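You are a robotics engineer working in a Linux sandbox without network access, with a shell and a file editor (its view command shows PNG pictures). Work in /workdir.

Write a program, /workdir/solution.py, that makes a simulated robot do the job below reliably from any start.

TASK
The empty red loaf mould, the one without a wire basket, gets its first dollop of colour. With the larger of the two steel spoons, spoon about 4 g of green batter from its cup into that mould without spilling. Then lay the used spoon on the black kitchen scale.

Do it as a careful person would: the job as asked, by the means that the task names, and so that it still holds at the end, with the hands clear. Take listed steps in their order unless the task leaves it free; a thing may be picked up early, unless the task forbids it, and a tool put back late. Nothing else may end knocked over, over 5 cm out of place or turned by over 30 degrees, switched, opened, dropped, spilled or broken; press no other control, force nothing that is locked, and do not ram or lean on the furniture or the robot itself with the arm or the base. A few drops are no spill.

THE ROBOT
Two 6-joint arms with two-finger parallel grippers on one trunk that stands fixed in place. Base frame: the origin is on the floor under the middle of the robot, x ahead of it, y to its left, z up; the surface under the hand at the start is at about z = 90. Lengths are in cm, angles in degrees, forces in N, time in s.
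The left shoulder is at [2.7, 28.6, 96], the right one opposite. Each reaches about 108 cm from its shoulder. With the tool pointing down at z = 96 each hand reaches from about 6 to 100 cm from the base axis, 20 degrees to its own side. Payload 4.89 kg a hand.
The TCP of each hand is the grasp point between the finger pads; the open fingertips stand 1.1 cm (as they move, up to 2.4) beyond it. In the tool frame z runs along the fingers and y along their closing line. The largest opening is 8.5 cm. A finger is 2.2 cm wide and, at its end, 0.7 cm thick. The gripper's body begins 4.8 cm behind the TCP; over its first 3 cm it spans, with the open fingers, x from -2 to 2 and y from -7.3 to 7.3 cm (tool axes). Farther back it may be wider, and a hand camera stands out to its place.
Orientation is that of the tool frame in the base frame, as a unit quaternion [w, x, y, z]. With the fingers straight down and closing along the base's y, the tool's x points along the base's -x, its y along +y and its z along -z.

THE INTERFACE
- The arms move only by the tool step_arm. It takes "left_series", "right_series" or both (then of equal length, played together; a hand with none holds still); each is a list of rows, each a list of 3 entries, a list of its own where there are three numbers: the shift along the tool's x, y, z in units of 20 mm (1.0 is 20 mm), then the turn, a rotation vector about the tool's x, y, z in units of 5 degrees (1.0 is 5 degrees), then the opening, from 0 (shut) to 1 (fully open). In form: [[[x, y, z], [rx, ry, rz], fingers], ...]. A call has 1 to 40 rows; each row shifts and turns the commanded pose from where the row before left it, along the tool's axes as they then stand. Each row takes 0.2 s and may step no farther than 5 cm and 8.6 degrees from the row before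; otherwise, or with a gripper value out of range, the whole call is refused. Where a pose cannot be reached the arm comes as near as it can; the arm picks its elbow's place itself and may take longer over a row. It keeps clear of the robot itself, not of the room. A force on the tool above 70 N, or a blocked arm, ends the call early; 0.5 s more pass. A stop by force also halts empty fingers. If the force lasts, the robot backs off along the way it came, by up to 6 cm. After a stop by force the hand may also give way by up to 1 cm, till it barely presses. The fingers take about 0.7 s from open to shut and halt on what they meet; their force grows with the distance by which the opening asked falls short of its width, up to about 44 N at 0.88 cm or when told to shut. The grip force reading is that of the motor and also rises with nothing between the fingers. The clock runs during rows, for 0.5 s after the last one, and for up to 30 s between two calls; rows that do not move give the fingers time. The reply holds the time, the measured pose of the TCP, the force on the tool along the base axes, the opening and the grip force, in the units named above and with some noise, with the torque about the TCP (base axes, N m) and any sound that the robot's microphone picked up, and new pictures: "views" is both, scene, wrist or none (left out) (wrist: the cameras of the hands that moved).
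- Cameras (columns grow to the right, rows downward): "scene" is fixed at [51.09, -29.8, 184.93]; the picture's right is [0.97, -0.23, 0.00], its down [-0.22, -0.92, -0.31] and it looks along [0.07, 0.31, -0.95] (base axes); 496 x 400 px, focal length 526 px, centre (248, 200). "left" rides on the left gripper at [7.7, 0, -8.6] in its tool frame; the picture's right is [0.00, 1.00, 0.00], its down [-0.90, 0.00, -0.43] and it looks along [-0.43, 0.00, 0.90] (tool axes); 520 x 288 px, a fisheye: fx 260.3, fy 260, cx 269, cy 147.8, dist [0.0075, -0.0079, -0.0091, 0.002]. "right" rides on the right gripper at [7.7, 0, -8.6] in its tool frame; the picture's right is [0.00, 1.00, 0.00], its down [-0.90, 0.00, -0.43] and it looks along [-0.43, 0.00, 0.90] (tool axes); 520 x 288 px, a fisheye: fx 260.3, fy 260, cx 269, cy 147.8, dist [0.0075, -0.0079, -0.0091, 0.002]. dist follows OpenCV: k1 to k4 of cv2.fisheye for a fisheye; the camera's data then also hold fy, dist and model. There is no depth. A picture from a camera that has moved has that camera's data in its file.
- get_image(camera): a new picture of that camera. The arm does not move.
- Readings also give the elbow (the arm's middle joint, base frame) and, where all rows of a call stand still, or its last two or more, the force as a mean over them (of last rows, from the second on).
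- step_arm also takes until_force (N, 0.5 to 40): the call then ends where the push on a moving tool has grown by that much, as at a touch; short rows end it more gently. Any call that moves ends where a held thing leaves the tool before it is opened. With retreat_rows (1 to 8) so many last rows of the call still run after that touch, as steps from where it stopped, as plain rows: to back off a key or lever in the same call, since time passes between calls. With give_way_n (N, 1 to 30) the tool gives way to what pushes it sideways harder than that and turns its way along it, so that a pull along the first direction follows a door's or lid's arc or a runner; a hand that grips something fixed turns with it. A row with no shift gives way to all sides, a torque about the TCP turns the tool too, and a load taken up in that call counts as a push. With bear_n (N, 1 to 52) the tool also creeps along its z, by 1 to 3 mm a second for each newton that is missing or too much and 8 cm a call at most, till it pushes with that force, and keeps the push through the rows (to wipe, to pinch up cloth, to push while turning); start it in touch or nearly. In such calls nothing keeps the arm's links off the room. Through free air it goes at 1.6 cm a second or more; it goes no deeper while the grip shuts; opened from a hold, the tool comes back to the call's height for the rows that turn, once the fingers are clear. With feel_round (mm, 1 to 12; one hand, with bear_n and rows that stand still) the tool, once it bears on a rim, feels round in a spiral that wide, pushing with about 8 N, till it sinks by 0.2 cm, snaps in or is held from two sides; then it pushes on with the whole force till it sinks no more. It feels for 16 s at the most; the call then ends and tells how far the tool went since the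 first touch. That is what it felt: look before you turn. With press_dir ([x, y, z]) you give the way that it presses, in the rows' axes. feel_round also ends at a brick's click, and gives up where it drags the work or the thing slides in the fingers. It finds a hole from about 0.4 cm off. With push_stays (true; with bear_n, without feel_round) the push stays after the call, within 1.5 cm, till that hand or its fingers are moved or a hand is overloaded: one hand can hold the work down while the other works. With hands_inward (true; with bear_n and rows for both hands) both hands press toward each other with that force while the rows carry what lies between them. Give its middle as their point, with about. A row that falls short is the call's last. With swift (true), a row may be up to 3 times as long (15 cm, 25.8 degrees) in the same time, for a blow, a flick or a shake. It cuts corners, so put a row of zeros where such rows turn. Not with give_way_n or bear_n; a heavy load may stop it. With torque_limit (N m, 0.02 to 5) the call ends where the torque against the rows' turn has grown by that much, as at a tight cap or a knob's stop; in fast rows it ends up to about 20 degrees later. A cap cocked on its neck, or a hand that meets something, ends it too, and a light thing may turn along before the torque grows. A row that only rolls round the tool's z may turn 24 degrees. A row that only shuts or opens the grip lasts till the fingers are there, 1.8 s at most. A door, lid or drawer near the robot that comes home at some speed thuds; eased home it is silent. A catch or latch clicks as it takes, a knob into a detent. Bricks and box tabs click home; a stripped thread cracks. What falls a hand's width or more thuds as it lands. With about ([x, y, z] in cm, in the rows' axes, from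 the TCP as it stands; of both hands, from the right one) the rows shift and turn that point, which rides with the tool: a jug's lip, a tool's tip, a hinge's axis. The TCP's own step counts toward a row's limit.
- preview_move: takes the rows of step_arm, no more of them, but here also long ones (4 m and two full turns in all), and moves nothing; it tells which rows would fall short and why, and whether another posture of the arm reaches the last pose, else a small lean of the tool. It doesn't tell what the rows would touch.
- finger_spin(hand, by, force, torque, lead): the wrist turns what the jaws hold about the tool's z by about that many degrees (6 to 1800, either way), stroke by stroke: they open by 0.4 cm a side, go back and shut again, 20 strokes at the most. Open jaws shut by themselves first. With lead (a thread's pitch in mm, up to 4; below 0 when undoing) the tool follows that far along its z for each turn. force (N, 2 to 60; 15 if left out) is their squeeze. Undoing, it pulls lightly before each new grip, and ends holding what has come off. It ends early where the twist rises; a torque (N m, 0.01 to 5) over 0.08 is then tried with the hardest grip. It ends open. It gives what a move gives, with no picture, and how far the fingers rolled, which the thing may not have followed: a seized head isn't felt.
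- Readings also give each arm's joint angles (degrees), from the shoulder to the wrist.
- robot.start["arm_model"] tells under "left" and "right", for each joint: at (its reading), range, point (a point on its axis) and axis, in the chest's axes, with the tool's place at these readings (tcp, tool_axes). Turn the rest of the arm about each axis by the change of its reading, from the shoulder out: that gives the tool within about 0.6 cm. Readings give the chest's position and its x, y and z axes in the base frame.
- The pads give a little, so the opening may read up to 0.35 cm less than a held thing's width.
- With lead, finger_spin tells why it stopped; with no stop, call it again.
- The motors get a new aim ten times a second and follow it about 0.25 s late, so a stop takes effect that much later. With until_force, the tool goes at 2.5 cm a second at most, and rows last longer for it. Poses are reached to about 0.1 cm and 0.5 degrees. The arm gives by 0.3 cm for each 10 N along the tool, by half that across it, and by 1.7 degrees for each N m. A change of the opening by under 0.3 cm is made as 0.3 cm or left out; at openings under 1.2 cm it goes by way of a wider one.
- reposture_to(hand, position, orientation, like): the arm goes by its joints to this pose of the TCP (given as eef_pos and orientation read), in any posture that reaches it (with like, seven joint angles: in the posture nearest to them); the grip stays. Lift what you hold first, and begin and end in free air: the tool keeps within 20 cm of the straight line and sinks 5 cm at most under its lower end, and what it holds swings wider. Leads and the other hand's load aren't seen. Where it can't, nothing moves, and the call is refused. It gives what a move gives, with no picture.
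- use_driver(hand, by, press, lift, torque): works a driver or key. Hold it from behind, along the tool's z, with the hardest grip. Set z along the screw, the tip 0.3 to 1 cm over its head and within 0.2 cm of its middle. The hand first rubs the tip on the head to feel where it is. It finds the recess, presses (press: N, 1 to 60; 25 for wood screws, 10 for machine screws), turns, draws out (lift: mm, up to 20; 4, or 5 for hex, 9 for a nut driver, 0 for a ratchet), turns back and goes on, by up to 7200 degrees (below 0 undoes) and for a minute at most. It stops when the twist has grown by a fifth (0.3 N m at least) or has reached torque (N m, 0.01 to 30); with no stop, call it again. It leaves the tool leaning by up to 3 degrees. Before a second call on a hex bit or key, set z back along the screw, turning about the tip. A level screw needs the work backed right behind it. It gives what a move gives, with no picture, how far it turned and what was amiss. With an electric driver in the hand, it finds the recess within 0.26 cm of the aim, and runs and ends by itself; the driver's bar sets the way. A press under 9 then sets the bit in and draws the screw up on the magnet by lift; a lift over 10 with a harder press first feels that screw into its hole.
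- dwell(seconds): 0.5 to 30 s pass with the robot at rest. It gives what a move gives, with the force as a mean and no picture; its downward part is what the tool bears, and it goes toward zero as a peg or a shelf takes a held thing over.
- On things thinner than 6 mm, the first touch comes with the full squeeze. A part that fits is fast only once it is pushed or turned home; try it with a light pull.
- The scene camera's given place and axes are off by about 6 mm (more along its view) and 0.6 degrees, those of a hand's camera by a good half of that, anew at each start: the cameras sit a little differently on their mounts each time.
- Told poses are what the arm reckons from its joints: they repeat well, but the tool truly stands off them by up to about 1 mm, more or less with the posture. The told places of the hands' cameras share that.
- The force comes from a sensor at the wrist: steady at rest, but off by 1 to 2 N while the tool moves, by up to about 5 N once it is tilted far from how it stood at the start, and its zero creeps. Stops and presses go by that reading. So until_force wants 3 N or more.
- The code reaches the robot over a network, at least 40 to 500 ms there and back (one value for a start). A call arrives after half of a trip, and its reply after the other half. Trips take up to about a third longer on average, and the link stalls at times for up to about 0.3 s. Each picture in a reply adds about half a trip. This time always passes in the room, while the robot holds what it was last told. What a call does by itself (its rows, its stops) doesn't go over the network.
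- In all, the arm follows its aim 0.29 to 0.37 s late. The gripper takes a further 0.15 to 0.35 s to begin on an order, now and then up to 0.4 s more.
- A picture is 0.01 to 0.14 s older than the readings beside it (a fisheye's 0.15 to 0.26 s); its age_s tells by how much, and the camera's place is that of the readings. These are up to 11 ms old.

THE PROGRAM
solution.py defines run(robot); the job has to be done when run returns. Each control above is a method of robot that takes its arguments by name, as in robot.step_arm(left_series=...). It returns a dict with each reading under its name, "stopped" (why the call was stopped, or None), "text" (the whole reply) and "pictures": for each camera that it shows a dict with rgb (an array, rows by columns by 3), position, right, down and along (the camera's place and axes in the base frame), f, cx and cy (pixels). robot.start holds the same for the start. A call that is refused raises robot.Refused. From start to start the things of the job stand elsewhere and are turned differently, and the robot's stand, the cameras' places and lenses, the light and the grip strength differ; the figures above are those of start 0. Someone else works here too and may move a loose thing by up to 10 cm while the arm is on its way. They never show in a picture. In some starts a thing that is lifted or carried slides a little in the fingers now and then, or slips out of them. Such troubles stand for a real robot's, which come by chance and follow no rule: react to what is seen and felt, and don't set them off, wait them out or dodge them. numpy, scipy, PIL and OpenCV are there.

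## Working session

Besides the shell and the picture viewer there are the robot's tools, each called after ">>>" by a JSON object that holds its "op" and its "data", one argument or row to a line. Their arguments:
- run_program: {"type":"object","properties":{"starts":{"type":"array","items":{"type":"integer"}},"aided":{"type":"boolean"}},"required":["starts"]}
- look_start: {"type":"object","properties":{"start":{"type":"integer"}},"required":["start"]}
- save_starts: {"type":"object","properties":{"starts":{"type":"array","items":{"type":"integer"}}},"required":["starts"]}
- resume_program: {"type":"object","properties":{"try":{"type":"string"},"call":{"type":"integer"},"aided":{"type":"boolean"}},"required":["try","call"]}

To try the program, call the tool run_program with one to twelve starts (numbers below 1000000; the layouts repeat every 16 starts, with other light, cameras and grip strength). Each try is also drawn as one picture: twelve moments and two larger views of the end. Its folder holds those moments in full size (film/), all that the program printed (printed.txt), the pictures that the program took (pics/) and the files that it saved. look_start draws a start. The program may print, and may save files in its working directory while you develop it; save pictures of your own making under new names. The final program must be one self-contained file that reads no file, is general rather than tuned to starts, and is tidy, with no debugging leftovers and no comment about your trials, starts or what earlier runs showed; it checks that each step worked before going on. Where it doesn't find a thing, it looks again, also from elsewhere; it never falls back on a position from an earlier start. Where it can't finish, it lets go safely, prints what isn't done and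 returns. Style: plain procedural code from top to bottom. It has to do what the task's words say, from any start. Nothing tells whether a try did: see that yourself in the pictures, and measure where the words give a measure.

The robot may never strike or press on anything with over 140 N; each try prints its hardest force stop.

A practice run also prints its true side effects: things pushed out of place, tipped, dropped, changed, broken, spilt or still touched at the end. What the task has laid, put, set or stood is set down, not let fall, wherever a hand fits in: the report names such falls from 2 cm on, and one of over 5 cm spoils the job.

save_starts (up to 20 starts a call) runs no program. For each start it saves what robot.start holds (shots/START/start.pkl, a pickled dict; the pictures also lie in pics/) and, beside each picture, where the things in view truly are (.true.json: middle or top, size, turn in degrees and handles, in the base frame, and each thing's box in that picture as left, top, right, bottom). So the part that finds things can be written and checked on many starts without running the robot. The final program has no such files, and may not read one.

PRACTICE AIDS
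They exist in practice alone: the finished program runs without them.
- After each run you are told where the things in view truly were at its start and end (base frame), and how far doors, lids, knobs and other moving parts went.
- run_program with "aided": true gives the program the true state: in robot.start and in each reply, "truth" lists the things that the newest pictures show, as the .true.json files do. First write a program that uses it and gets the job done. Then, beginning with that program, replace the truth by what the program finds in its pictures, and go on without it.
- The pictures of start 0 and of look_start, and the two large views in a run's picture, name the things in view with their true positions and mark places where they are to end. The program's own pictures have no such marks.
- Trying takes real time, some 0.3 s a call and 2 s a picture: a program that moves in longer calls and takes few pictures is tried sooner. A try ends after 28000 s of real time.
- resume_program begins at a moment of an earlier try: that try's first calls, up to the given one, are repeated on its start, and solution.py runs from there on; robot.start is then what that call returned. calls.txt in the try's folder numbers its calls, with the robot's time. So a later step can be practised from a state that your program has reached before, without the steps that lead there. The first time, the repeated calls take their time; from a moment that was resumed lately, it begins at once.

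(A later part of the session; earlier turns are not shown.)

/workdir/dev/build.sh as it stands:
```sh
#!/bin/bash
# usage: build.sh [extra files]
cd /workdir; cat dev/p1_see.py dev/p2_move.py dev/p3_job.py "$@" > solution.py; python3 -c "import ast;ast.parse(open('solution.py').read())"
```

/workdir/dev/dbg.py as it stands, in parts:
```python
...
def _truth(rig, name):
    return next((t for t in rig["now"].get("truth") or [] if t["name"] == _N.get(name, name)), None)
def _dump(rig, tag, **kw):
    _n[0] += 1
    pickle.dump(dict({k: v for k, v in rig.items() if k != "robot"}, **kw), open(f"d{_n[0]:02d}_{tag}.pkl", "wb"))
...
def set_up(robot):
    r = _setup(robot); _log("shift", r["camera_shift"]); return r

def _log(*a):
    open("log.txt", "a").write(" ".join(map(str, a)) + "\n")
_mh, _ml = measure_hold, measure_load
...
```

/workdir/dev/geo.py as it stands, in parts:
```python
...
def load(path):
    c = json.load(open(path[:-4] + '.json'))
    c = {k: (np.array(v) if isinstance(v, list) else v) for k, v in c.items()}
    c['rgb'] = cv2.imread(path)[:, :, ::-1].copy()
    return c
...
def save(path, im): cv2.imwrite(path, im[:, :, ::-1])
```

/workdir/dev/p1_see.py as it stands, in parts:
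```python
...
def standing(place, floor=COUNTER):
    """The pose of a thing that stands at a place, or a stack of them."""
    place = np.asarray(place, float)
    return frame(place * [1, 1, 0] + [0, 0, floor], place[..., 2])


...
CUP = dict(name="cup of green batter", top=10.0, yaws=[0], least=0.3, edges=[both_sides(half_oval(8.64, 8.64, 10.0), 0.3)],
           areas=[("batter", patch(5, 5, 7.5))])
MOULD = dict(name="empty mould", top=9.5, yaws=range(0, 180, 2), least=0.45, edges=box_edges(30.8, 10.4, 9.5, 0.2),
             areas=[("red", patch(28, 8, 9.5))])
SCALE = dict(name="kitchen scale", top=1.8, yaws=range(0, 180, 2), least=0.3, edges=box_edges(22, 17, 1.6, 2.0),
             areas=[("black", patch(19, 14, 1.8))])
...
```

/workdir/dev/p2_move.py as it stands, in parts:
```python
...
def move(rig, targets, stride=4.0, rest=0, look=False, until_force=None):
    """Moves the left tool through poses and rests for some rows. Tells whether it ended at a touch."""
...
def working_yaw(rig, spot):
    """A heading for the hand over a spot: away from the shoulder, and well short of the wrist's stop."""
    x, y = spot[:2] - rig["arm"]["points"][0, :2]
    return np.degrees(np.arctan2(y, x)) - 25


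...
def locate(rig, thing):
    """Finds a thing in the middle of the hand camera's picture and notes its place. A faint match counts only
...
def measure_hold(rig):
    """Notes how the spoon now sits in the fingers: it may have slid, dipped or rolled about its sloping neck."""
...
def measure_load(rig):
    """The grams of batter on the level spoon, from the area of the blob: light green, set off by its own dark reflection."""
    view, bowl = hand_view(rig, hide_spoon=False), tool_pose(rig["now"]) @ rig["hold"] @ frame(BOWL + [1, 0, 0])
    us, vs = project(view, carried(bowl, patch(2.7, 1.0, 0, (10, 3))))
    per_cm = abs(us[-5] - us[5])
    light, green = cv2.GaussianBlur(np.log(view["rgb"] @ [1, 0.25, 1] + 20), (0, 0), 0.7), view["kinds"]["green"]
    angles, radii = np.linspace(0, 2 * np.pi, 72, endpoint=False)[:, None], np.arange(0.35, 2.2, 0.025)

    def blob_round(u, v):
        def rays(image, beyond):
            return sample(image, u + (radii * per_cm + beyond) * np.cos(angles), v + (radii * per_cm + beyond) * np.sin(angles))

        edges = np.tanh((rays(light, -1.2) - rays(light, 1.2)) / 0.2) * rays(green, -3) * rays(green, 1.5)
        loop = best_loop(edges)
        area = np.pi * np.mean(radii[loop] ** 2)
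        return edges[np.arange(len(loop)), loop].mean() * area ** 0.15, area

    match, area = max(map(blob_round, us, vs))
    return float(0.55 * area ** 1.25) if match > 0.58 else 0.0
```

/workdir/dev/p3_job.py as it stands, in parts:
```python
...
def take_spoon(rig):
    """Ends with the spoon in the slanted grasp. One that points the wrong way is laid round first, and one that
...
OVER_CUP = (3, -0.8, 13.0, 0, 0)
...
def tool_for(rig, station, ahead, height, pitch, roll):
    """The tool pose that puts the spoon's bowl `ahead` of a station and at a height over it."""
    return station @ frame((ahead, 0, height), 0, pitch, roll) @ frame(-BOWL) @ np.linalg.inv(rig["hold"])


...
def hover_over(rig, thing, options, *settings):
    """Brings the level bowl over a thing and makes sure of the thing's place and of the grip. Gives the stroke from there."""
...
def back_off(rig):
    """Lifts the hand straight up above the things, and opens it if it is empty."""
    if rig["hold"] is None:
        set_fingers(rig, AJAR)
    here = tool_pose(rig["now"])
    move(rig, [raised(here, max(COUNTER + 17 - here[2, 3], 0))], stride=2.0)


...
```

View /workdir/v/a.png

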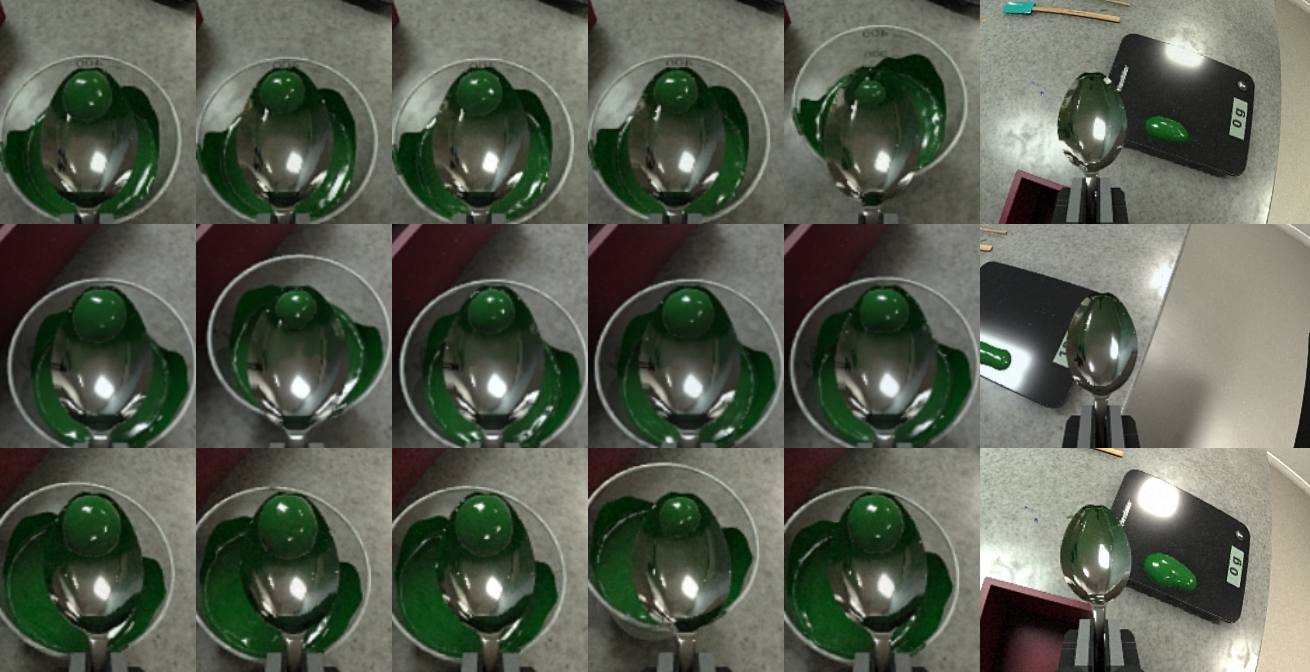

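```bash
cd /workdir; sed -i 's/0.55 \* area \*\* 1.25/0.64 * area ** 1.25/' dev/p2_move.py; cat > dev/x6.py <<'E'

def K(*keys): return [(n,a,h,p,0) for n,a,h,p in keys]
IN=K((7,-0.2,11.5,45),(3,0.3,8.4,53),(2,0.3,8.4,53))
EXP=[
 [IN+K((2,0.9,7.5,52),(3,1.0,6.6,50)), K((1,0.8,7.8,48),(1,0.1,8.8,42),(3,-0.5,11.2,21))],
 [IN+K((2,0.9,7.5,49),(2,1.05,6.8,44),(2,1.05,6.8,44),(1,1.05,7.6,41),(1,0.9,8.4,38),(1,0.3,9.2,32),(1,-0.3,9.9,25),(1,-0.5,11,18))],
 [IN+K((2,0.2,7.5,58),(2,0.2,6.5,58),(2,0.2,6.5,58),(1,0.1,7.6,53),(1,0.0,8.6,46),(4,-0.5,11.2,18))],
]
def scoop(rig):
    hover_over(rig, CUP, ways_to_dip, 7)
    cup = rig["places"][CUP["name"]]
    st = standing([*cup[:2], working_yaw(rig, cup) - 10])
    c0 = np.array(_truth(rig, "cup of green batter")["centre"][:2]) if rig["now"].get("truth") else cup[:2]
    for i in range(12):
        parts = EXP[i % 3]; last = OVER_CUP; st[:2, 3] = c0
        print("V%d" % (i % 3 + 1), end=" ")
        for j, keys in enumerate(parts):
            ks = np.array([last, *keys] + [OVER_CUP] * (j == len(parts) - 1)); last = ks[-1]
            steps = [np.linspace(a[1:], key[1:], int(key[0]) + 1)[1:] for a, key in zip(ks, ks[1:])]
            move(rig, [tool_for(rig, st, *v) for v in np.vstack([ks[0, 1:], *steps] if j == 0 else steps)], look=True)
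            c = _truth(rig, "cup of green batter")
            if c:
                print("%.1f" % ((np.array(c["centre"][:2]) - c0) @ st[:2, 0]), end=" "); c0 = np.array(c["centre"][:2])
            if j == 0 and len(parts) > 1: _dump(rig, "in")
        _dump(rig, "load"); print("g%.1f" % _ml(rig), end="; ")
        t = _truth(rig, "spoon")
        if t and t["tilt"] > 5: measure_hold(rig); print("tilt", t["tilt"], end=" ")
def pour(rig):
    rig["tipped"] = rig["served"] = True
    raise SystemExit
def run(robot):
    rig = set_up(robot)
    for attempt in range(5):
        try:
            if attempt: back_off(rig)
            for thing in (SCALE, MOULD, CUP):
                if thing["name"] not in rig["places"]: locate(rig, thing)
            if rig["hold"] is None: take_spoon(rig)
            scoop(rig); return
        except Setback as s: print(s)
E
dev/build.sh dev/dbg.py dev/x6.py; timeout 500 python3 dev/mock.py 3 13 2>&1 | tail -20 | cut -c1-300
```

```text
3 t 116 calls 28 worst (np.float64(0.5), 107) unreach 0 end [  4.5  78.4 -36. ] ['V1', 'g0.0', 'V2', 'g0.0', 'V3', 'g0.0', 'V1', 'g0.0', 'V2', 'g0.0', 'V3', 'g0.0', 'V1', 'g0.0', 'V2', 'g0.0', 'V3', 'g0.0', 'V1', 'g0.0', 'V2', 'g0.0', 'V3', 'g0.0'] g0.0
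13 t 116 calls 28 worst (np.float64(0.5), 107) unreach 0 end [ -8.   68.1 -38. ] ['V1', 'g0.0', 'V2', 'g0.0', 'V3', 'g0.0', 'V1', 'g0.0', 'V2', 'g0.0', 'V3', 'g0.0', 'V1', 'g0.0', 'V2', 'g0.0', 'V3', 'g0.0', 'V1', 'g0.0', 'V2', 'g0.0', 'V3', 'g0.0'] g0.0
```

>>> {"op": "run_program", "data": {
  "starts": [3,13,25,0],
  "aided": true
}}

```text
start 3: the program ran to its end; ended at 146 s after 39 calls; force stops 0; side effects: spilled 4 ml or g; dessert spoon is still touched; something was spilt; picture: runs/022_start3/film.png
truly, at the start (base frame, cm): spoon middle [79.5, 56.4, 90.9], turned -36.0 degrees; cup of green batter middle [72.0, 10.0, 95.0], turned 122.0 degrees; empty loaf mould middle [86.5, 8.5, 94.7], turned -83.0 degrees; kitchen scale pan top [76.8, -22.0, 91.8], turned -90.0 degrees; kitchen scale tare button middle [66.4, -27.5, 91.9], slid to -0.0 (shut 0.0, open 0.2); kitchen scale middle [75.0, -22.0, 90.9], turned -90.0 degrees; pink spatula spoon middle [91.2, 35.8, 90.4], turned -47.0 degrees
truly, at the end (base frame, cm): spoon middle [68.7, 16.0, 102.4], turned -61.0 degrees; cup of green batter middle [72.4, 9.4, 95.0], turned 122.0 degrees; empty loaf mould middle [86.5, 8.5, 94.7], turned -83.0 degrees; kitchen scale pan top [76.8, -22.0, 91.8], turned -90.0 degrees; pink spatula spoon middle [91.2, 35.8, 90.4], turned -47.0 degrees; wire basket middle [106.4, 10.2, 95.7], turned -79.0 degrees; rainbow soap loaf middle [106.5, 10.0, 95.2]; loaf mould middle [106.5, 10.0, 95.3], turned -79.0 degrees; kitchen scale middle [75.0, -22.0, 90.9], turned -90.0 degrees; kitchen scale tare button middle [66.4, -27.5, 91.9], slid to -0.0 (shut 0.0, open 0.2)
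truly, parts that move: kitchen scale tare button slides from 0 (shut) to 2 (open) mm: -0 at the start, -0 to -0 on the way, -0 at the end; top left drawer unit drawer slides from 0 (shut) to 475 (open) mm: 0 at the start, 0 to 0 on the way, 0 at the end; dial turns from 0 (shut) to 355 (open) degrees: 0 at the start, 0 to 0 on the way, 0 at the end; second left drawer unit drawer slides from 0 (shut) to 475 (open) mm: 0 at the start, 0 to 0 on the way, 0 at the end
the spoon is no longer where it was seen
V1 0.7 -0.1 g1.9; V2 0.0 g3.7; V3 0.0 g3.6; V1 0.0 0.0 g3.8; V2 0.1 g4.1; V3 0.0 g3.0; V1 0.0 0.0 g3.4; V2 0.0 g4.2; V3 0.0 g3.9; V1 0.0 0.0 g3.5; V2 0.0 g3.4; V3 0.0 g3.8;

start 13: the program ran to its end; ended at 134 s after 33 calls; force stops 0; side effects: spilled 4 ml or g; dessert spoon is still touched; something was spilt; picture: runs/022_start13/film.png
truly, at the start (base frame, cm): spoon middle [72.0, 46.1, 90.9], turned -38.0 degrees; cup of green batter middle [66.1, 12.1, 95.0], turned -167.0 degrees; empty loaf mould middle [90.0, 10.0, 94.7], turned -90.0 degrees; kitchen scale pan top [81.8, -22.0, 91.8], turned -90.0 degrees; kitchen scale tare button middle [71.4, -27.5, 91.9], slid to -0.0 (shut 0.0, open 0.2); kitchen scale middle [80.0, -22.0, 90.9], turned -90.0 degrees
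truly, at the end (base frame, cm): spoon middle [63.0, 18.1, 102.2], turned -61.0 degrees; cup of green batter middle [66.6, 11.4, 95.0], turned -167.0 degrees; empty loaf mould middle [90.0, 10.0, 94.7], turned -90.0 degrees; kitchen scale pan top [81.8, -22.0, 91.8], turned -90.0 degrees; pink spatula spoon middle [96.2, 35.8, 90.4], turned -47.0 degrees; kitchen scale middle [80.0, -22.0, 90.9], turned -90.0 degrees
truly, parts that move: kitchen scale tare button slides from 0 (shut) to 2 (open) mm: -0 at the start, -0 to -0 on the way, -0 at the end; top left drawer unit drawer slides from 0 (shut) to 475 (open) mm: 0 at the start, 0 to 0 on the way, 0 at the end
V1 2.1 -1.3 g0.8; V2 0.0 g4.1; V3 0.0 g3.9; V1 0.0 0.0 g3.8; V2 0.0 g3.1; V3 0.0 g1.9; V1 0.1 0.0 g3.7; V2 0.0 g4.6; V3 0.0 g3.6; V1 0.0 0.0 g3.1; V2 -0.1 g3.5; V3 0.0 g4.2;

start 25: the program ran to its end; ended at 140 s after 33 calls; force stops 0; side effects: spilled 5 ml or g; dessert spoon is still touched; something was spilt; picture: runs/022_start25/film.png
truly, at the start (base frame, cm): spoon middle [69.1, 53.1, 90.9], turned -42.0 degrees; cup of green batter middle [60.9, -0.4, 95.0], turned 20.0 degrees; empty loaf mould middle [80.0, 5.0, 94.7], turned -90.0 degrees; kitchen scale pan top [71.8, -27.0, 91.8], turned -90.0 degrees; kitchen scale tare button middle [61.4, -32.5, 91.9], slid to -0.0 (shut 0.0, open 0.2); kitchen scale middle [70.0, -27.0, 90.9], turned -90.0 degrees; pink spatula spoon middle [86.2, 30.8, 90.4], turned -47.0 degrees
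truly, at the end (base frame, cm): spoon middle [59.2, 2.6, 102.3], turned -73.0 degrees; cup of green batter middle [61.4, -4.4, 95.0], turned 18.0 degrees; empty loaf mould middle [80.0, 5.0, 94.7], turned -90.0 degrees; kitchen scale pan top [71.8, -27.0, 91.8], turned -90.0 degrees; kitchen scale middle [70.0, -27.0, 90.9], turned -90.0 degrees; kitchen scale tare button middle [61.4, -32.5, 91.9], slid to -0.0 (shut 0.0, open 0.2); pink spatula spoon middle [86.2, 30.8, 90.4], turned -47.0 degrees; wire basket middle [101.4, 5.2, 95.7], turned -79.0 degrees; rainbow soap loaf middle [101.5, 5.0, 95.2]; loaf mould middle [101.5, 5.0, 95.3], turned -79.0 degrees
truly, parts that move: kitchen scale tare button slides from 0 (shut) to 2 (open) mm: -0 at the start, -0 to -0 on the way, -0 at the end; top left drawer unit drawer slides from 0 (shut) to 475 (open) mm: 0 at the start, 0 to 0 on the way, 0 at the end; dial turns from 0 (shut) to 355 (open) degrees: 0 at the start, 0 to 0 on the way, 0 at the end; second left drawer unit drawer slides from 0 (shut) to 475 (open) mm: 0 at the start, 0 to 0 on the way, 0 at the end
V1 0.0 0.0 g3.1; V2 0.0 g3.7; V3 3.9 g0.9; V1 0.0 0.0 g3.7; V2 0.0 g4.3; V3 0.0 g3.7; V1 0.0 0.0 g4.0; V2 0.0 g4.8; V3 0.0 g4.3; V1 0.1 0.0 g4.4; V2 0.0 g5.1; V3 0.0 g4.6;

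start 0: the program ran to its end; ended at 179 s after 47 calls; force stops 0; side effects: spilled 4 ml or g; dessert spoon is still touched; something was spilt; picture: runs/022_start0/film.png
truly, at the start (base frame, cm): spoon middle [58.9, 10.6, 90.9], turned 74.0 degrees; cup of green batter middle [60.5, -10.1, 95.0], turned 85.0 degrees; empty loaf mould middle [78.4, -0.5, 94.7], turned -98.0 degrees; kitchen scale pan top [71.8, -27.0, 91.8], turned -90.0 degrees; kitchen scale tare button middle [61.4, -32.5, 91.9], slid to -0.0 (shut 0.0, open 0.2); kitchen scale middle [70.0, -27.0, 90.9], turned -90.0 degrees; empty mixing cup middle [87.0, -52.5, 95.0], turned -90.0 degrees; swirl stick middle [93.0, -42.5, 90.3], turned 1.0 degrees; teal spatula spoon middle [93.0, -37.5, 90.4], turned 6.0 degrees; pink spatula spoon middle [86.2, 30.8, 90.4], turned -47.0 degrees; soap trimming middle [70.2, -73.2, 90.4], turned -65.0 degrees
truly, at the end (base frame, cm): spoon middle [59.4, -3.8, 102.3], turned -79.0 degrees; cup of green batter middle [60.7, -10.7, 95.0], turned 86.0 degrees; empty loaf mould middle [78.4, -0.5, 94.7], turned -98.0 degrees; kitchen scale pan top [71.8, -27.0, 91.8], turned -90.0 degrees; kitchen scale middle [70.0, -27.0, 90.9], turned -90.0 degrees; kitchen scale tare button middle [61.4, -32.5, 91.9], slid to -0.0 (shut 0.0, open 0.2); wire basket middle [101.4, 5.2, 95.7], turned -79.0 degrees; rainbow soap loaf middle [101.5, 4.9, 95.2]; loaf mould middle [101.5, 5.0, 95.3], turned -79.0 degrees
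truly, parts that move: kitchen scale tare button slides from 0 (shut) to 2 (open) mm: -0 at the start, -0 to -0 on the way, -0 at the end; trigger of the thermometer slides from 0 (shut) to 5 (open) mm: -0 at the start, -0 to -0 on the way, -0 at the end
V1 0.0 0.1 g4.3; tilt 6 V2 0.1 g5.8; tilt 6 V3 0.0 g3.9; V1 0.0 0.1 g3.8; V2 0.0 g4.1; V3 0.1 g2.5; V1 0.0 0.0 g3.5; V2 0.1 g5.6; V3 0.0 g3.8; V1 0.0 0.1 g4.0; V2 0.0 g5.0; V3 0.0 g4.0;
```

```bash
cd /workdir; cat > /tmp/v.py <<'E'
import sys,pickle,glob,numpy as np,cv2
sys.path.insert(0,'dev'); import geo
exec(open('/tmp/base.py').read())
np.set_printoptions(precision=2, suppress=True, linewidth=200)
rows=[]
for d in ['022_start13','022_start3']:
    ims=[]
    for f in sorted(glob.glob(f'runs/{d}/d*_in.pkl'))[:2]:
        r=pickle.load(open(f,'rb')); n=r['now']
        print(f,n['t'],n['left_eef_pos'],n['left_contact_force'],n['left_ft_torque'],n['left_joint angles'],[(t['name'],t['centre'],t['tilt'],t['yaw']) for t in n['truth'] if t['name'] in('spoon','cup of green batter')])
        ims.append(cv2.resize(n['pictures']['left']['rgb'][:,110:430],None,fx=2,fy=2))
    rows.append(np.hstack(ims))
geo.save('v/a.png',np.vstack(rows))
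E
python3 /tmp/v.py; sed -n 17,26p runs/022_start13/calls.txt;  sed -n 17,26p runs/022_start25/calls.txt
```

```text
runs/022_start13/d09_in.pkl 51.1 [65.22, 13.76, 102.33] [1.1, 0.8, 11.1] [-0.02, 0.08, 0.03] [16.4, 26.8, 0.0, 72.9, 92.7, 97.3, 135.2] [('spoon', [64.3, 15.6, 101.8], 50, -61.0), ('cup of green batter', [67.4, 10.4, 94.9], 0, -166.0)]
runs/022_start13/d13_in.pkl 73.0 [65.71, 13.05, 101.86] [0.5, 0.0, 0.6] [-0.02, 0.05, 0.02] [16.7, 28.0, 0.0, 71.7, 92.6, 96.8, 135.6] [('spoon', [64.8, 14.9, 101.3], 50, -61.0), ('cup of green batter', [66.6, 11.4, 95.0], 0, -166.0)]
runs/022_start3/d12_in.pkl 64.5 [71.05, 11.62, 102.08] [-0.6, 0.3, 5.6] [0.05, -0.05, -0.01] [16.7, 36.3, 0.0, 58.1, 87.0, 97.2, 136.4] [('spoon', [70.0, 13.3, 101.6], 51, -61.0), ('cup of green batter', [72.4, 9.4, 95.0], 0, 122.0)]
runs/022_start3/d16_in.pkl 86.0 [71.32, 11.1, 101.8] [-0.1, 0.1, -0.6] [-0.01, -0.05, -0.02] [16.9, 37.1, 0.0, 57.3, 86.8, 96.7, 136.5] [('spoon', [70.3, 12.8, 101.3], 50, -62.0), ('cup of green batter', [72.3, 9.5, 95.0], 0, 122.0)]
17 45.6 s step_arm
18 51.1 s step_arm
19 54.0 s step_arm
20 60.9 s step_arm
21 68.0 s step_arm
22 73.0 s step_arm
23 75.9 s step_arm
24 82.8 s step_arm
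25 90.0 s step_arm
26 95.0 s step_arm
17 49.1 s step_arm
18 54.7 s step_arm
19 57.7 s step_arm
20 64.7 s step_arm
21 72.0 s step_arm
22 77.2 s step_arm
23 80.3 s step_arm
24 87.4 s step_arm
25 94.6 s step_arm
26 99.9 s step_arm
```

View /workdir/v/a.png

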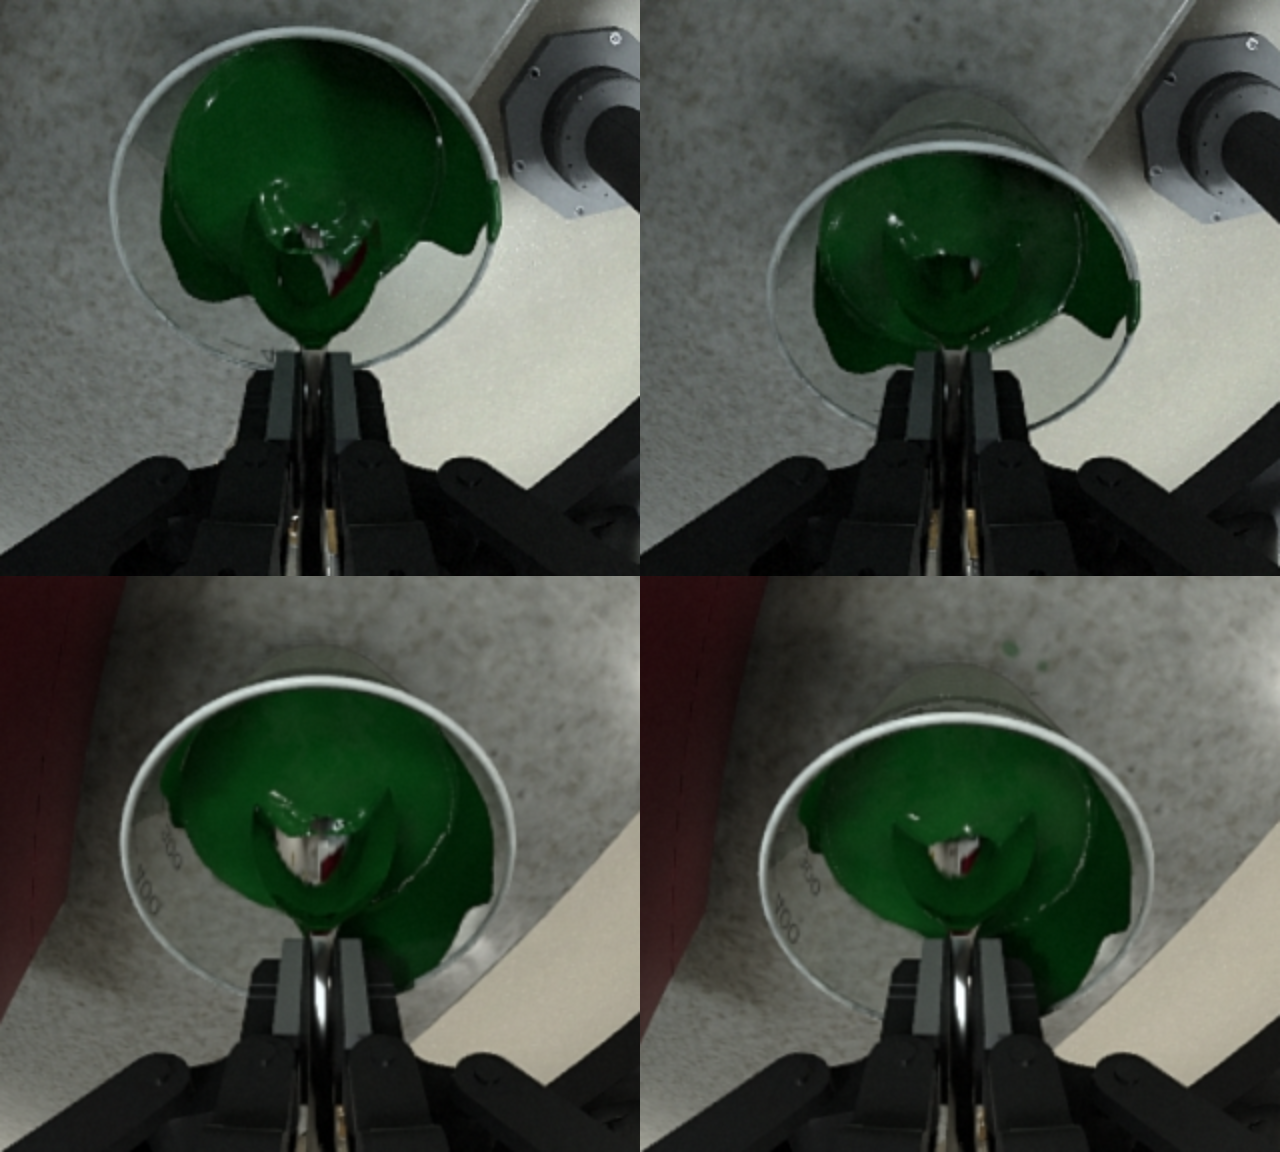

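```bash
cd /workdir; python3 - <<'E'
s=open('dev/x6.py').read()
a=s.index('IN=K'); b=s.index('def scoop')
s=s[:a]+'''IN=K((7,-0.2,11.5,45),(2,0.15,9.3,51))
OUT=K((1,0.1,8.8,46),(4,-0.5,11.2,18))
EXP=[[IN,K((1,0.3,8.4,53),(12,0.3,8.4,53)),OUT],[IN,K((1,0.3,8.4,53),(12,0.3,8.4,53)),OUT],[IN,K((2,0.9,7.5,52),(2,1.0,6.6,50),(10,1.0,6.6,50)),K((1,0.8,7.8,48))+OUT]]
'''+s[b:]
s=s.replace('if j == 0 and len(parts) > 1: _dump(rig, "in")','if j < 2: _dump(rig, "in"); _log(i, j, rig["now"]["left_contact_force"], c)').replace("range(12)","range(9)")
open('dev/x6.py','w').write(s)
E
dev/build.sh dev/dbg.py dev/x6.py; timeout 500 python3 dev/mock.py 3 2>&1 | tail -20 | cut -c1-300
```

```text
3 t 120 calls 39 worst (np.float64(0.8), 57) unreach 0 end [  4.5  78.4 -36. ] ['V1', 'g0.0', 'V2', 'g0.0', 'V3', 'g0.0', 'V1', 'g0.0', 'V2', 'g0.0', 'V3', 'g0.0', 'V1', 'g0.0', 'V2', 'g0.0', 'V3', 'g0.0'] g0.0
```

>>> {"op": "run_program", "data": {
  "starts": [3,13,25,19],
  "aided": true
}}

```text
start 3: the program ran to its end; ended at 153 s after 50 calls; force stops 0; side effects: spilled 3 ml or g; dessert spoon is still touched; something was spilt; picture: runs/023_start3/film.png
truly, at the start (base frame, cm): spoon middle [79.5, 56.4, 90.9], turned -36.0 degrees; cup of green batter middle [72.0, 10.0, 95.0], turned 122.0 degrees; empty loaf mould middle [86.5, 8.5, 94.7], turned -83.0 degrees; kitchen scale pan top [76.8, -22.0, 91.8], turned -90.0 degrees; kitchen scale tare button middle [66.4, -27.5, 91.9], slid to -0.0 (shut 0.0, open 0.2); kitchen scale middle [75.0, -22.0, 90.9], turned -90.0 degrees; pink spatula spoon middle [91.2, 35.8, 90.4], turned -47.0 degrees
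truly, at the end (base frame, cm): spoon middle [68.4, 16.5, 102.4], turned -61.0 degrees; cup of green batter middle [72.0, 10.0, 95.0], turned 122.0 degrees; empty loaf mould middle [86.5, 8.5, 94.7], turned -83.0 degrees; kitchen scale pan top [76.8, -22.0, 91.8], turned -90.0 degrees; pink spatula spoon middle [91.2, 35.8, 90.4], turned -47.0 degrees; wire basket middle [106.4, 10.2, 95.7], turned -79.0 degrees; rainbow soap loaf middle [106.5, 10.0, 95.2]; loaf mould middle [106.5, 10.0, 95.3], turned -79.0 degrees; kitchen scale middle [75.0, -22.0, 90.9], turned -90.0 degrees
truly, parts that move: kitchen scale tare button slides from 0 (shut) to 2 (open) mm: -0 at the start, -0 to -0 on the way, -0 at the end; top left drawer unit drawer slides from 0 (shut) to 475 (open) mm: 0 at the start, 0 to 0 on the way, 0 at the end; dial turns from 0 (shut) to 355 (open) degrees: 0 at the start, 0 to 0 on the way, 0 at the end; second left drawer unit drawer slides from 0 (shut) to 475 (open) mm: 0 at the start, 0 to 0 on the way, 0 at the end
the spoon is no longer where it was seen
V1 0.0 0.0 0.0 g0.0; V2 0.0 0.0 0.0 g0.0; V3 0.0 0.0 0.0 g3.4; V1 0.0 0.0 0.0 g0.0; V2 0.0 0.0 0.0 g0.0; V3 0.0 0.0 0.0 g2.6; V1 0.0 0.0 0.0 g0.0; V2 0.0 0.0 0.0 g0.0; V3 0.0 0.0 0.0 g3.3;

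start 13: the program ran to its end; ended at 144 s after 44 calls; force stops 0; side effects: spilled 3 ml or g; dessert spoon is still touched; something was spilt; picture: runs/023_start13/film.png
truly, at the start (base frame, cm): spoon middle [72.0, 46.1, 90.9], turned -38.0 degrees; cup of green batter middle [66.1, 12.1, 95.0], turned -167.0 degrees; empty loaf mould middle [90.0, 10.0, 94.7], turned -90.0 degrees; kitchen scale pan top [81.8, -22.0, 91.8], turned -90.0 degrees; kitchen scale tare button middle [71.4, -27.5, 91.9], slid to -0.0 (shut 0.0, open 0.2); kitchen scale middle [80.0, -22.0, 90.9], turned -90.0 degrees
truly, at the end (base frame, cm): spoon middle [62.5, 18.7, 102.3], turned -61.0 degrees; cup of green batter middle [66.2, 12.0, 95.0], turned -167.0 degrees; empty loaf mould middle [90.0, 10.0, 94.7], turned -90.0 degrees; kitchen scale pan top [81.8, -22.0, 91.8], turned -90.0 degrees; pink spatula spoon middle [96.2, 35.8, 90.4], turned -47.0 degrees
truly, parts that move: kitchen scale tare button slides from 0 (shut) to 2 (open) mm: -0 at the start, -0 to -0 on the way, -0 at the end; top left drawer unit drawer slides from 0 (shut) to 475 (open) mm: 0 at the start, 0 to 0 on the way, 0 at the end
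V1 0.0 0.0 0.0 g0.0; V2 0.0 0.0 0.0 g0.0; V3 0.0 0.0 0.0 g3.3; V1 0.0 0.0 0.0 g3.7; V2 0.0 0.0 0.0 g0.0; V3 0.0 0.0 0.0 g3.2; V1 0.0 0.0 0.0 g0.0; V2 0.0 0.0 0.0 g0.0; V3 0.0 0.0 0.1 g3.7;

start 25: the program ran to its end; ended at 152 s after 44 calls; force stops 0; side effects: spilled 3 ml or g; dessert spoon is still touched; something was spilt; picture: runs/023_start25/film.png
truly, at the start (base frame, cm): spoon middle [69.1, 53.1, 90.9], turned -42.0 degrees; cup of green batter middle [60.9, -0.4, 95.0], turned 20.0 degrees; empty loaf mould middle [80.0, 5.0, 94.7], turned -90.0 degrees; kitchen scale pan top [71.8, -27.0, 91.8], turned -90.0 degrees; kitchen scale tare button middle [61.4, -32.5, 91.9], slid to -0.0 (shut 0.0, open 0.2); kitchen scale middle [70.0, -27.0, 90.9], turned -90.0 degrees; pink spatula spoon middle [86.2, 30.8, 90.4], turned -47.0 degrees
truly, at the end (base frame, cm): spoon middle [58.6, 6.7, 102.4], turned -73.0 degrees; cup of green batter middle [60.9, -0.4, 95.0], turned 20.0 degrees; empty loaf mould middle [80.0, 5.0, 94.7], turned -90.0 degrees; kitchen scale pan top [71.8, -27.0, 91.8], turned -90.0 degrees; kitchen scale middle [70.0, -27.0, 90.9], turned -90.0 degrees; pink spatula spoon middle [86.2, 30.8, 90.4], turned -47.0 degrees; kitchen scale tare button middle [61.4, -32.5, 91.9], slid to -0.0 (shut 0.0, open 0.2); wire basket middle [101.4, 5.2, 95.7], turned -79.0 degrees; rainbow soap loaf middle [101.5, 5.0, 95.2]; loaf mould middle [101.5, 5.0, 95.3], turned -79.0 degrees
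truly, parts that move: kitchen scale tare button slides from 0 (shut) to 2 (open) mm: -0 at the start, -0 to -0 on the way, -0 at the end; top left drawer unit drawer slides from 0 (shut) to 475 (open) mm: 0 at the start, 0 to 0 on the way, 0 at the end; dial turns from 0 (shut) to 355 (open) degrees: 0 at the start, 0 to 0 on the way, 0 at the end; second left drawer unit drawer slides from 0 (shut) to 475 (open) mm: 0 at the start, 0 to 0 on the way, 0 at the end
V1 0.0 0.0 0.0 g0.0; V2 0.0 0.0 0.0 g0.0; V3 0.0 0.0 0.0 g3.1; V1 0.0 0.0 0.0 g0.0; V2 0.0 0.0 0.0 g0.0; V3 0.0 0.0 0.0 g3.1; V1 0.0 0.0 0.0 g0.0; V2 0.0 0.0 0.0 g0.0; V3 0.0 0.0 0.0 g3.0;

start 19: the program ran to its end; ended at 156 s after 46 calls; force stops 0; side effects: spilled 4 ml or g; dessert spoon is still touched; something was spilt; picture: runs/023_start19/film.png
truly, at the start (base frame, cm): spoon middle [79.5, 56.4, 90.9], turned -36.0 degrees; cup of green batter middle [72.0, 10.0, 95.0], turned 122.0 degrees; empty loaf mould middle [86.5, 8.5, 94.7], turned -83.0 degrees; kitchen scale pan top [76.8, -22.0, 91.8], turned -90.0 degrees; kitchen scale tare button middle [66.4, -27.5, 91.9], slid to -0.0 (shut 0.0, open 0.2); kitchen scale middle [75.0, -22.0, 90.9], turned -90.0 degrees
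truly, at the end (base frame, cm): spoon middle [68.7, 16.2, 102.4], turned -60.0 degrees; cup of green batter middle [72.0, 10.0, 95.0], turned 122.0 degrees; empty loaf mould middle [86.5, 8.5, 94.7], turned -83.0 degrees; kitchen scale pan top [76.8, -22.0, 91.8], turned -90.0 degrees; pink spatula spoon middle [91.2, 35.8, 90.4], turned -47.0 degrees; wire basket middle [106.4, 10.2, 95.7], turned -79.0 degrees; rainbow soap loaf middle [106.5, 10.0, 95.2]; loaf mould middle [106.5, 10.0, 95.3], turned -79.0 degrees; kitchen scale middle [75.0, -22.0, 90.9], turned -90.0 degrees
truly, parts that move: kitchen scale tare button slides from 0 (shut) to 2 (open) mm: -0 at the start, -0 to -0 on the way, -0 at the end; top left drawer unit drawer slides from 0 (shut) to 475 (open) mm: 0 at the start, 0 to 0 on the way, 0 at the end; dial turns from 0 (shut) to 355 (open) degrees: 0 at the start, 0 to 0 on the way, 0 at the end; second left drawer unit drawer slides from 0 (shut) to 475 (open) mm: 0 at the start, 0 to 0 on the way, 0 at the end
V1 0.0 0.0 0.0 g0.0; tilt 8 V2 0.0 0.0 0.0 g0.0; tilt 7 V3 0.0 0.0 0.0 g3.7; tilt 7 V1 0.0 0.0 0.0 g0.3; tilt 7 V2 0.0 0.0 0.0 g0.0; tilt 7 V3 0.0 0.0 0.0 g3.7; tilt 7 V1 0.0 0.0 0.0 g0.4; tilt 7 V2 0.0 0.0 0.0 g0.0; tilt 7 V3 0.0 0.0 0.0 g3.7; tilt 6
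```

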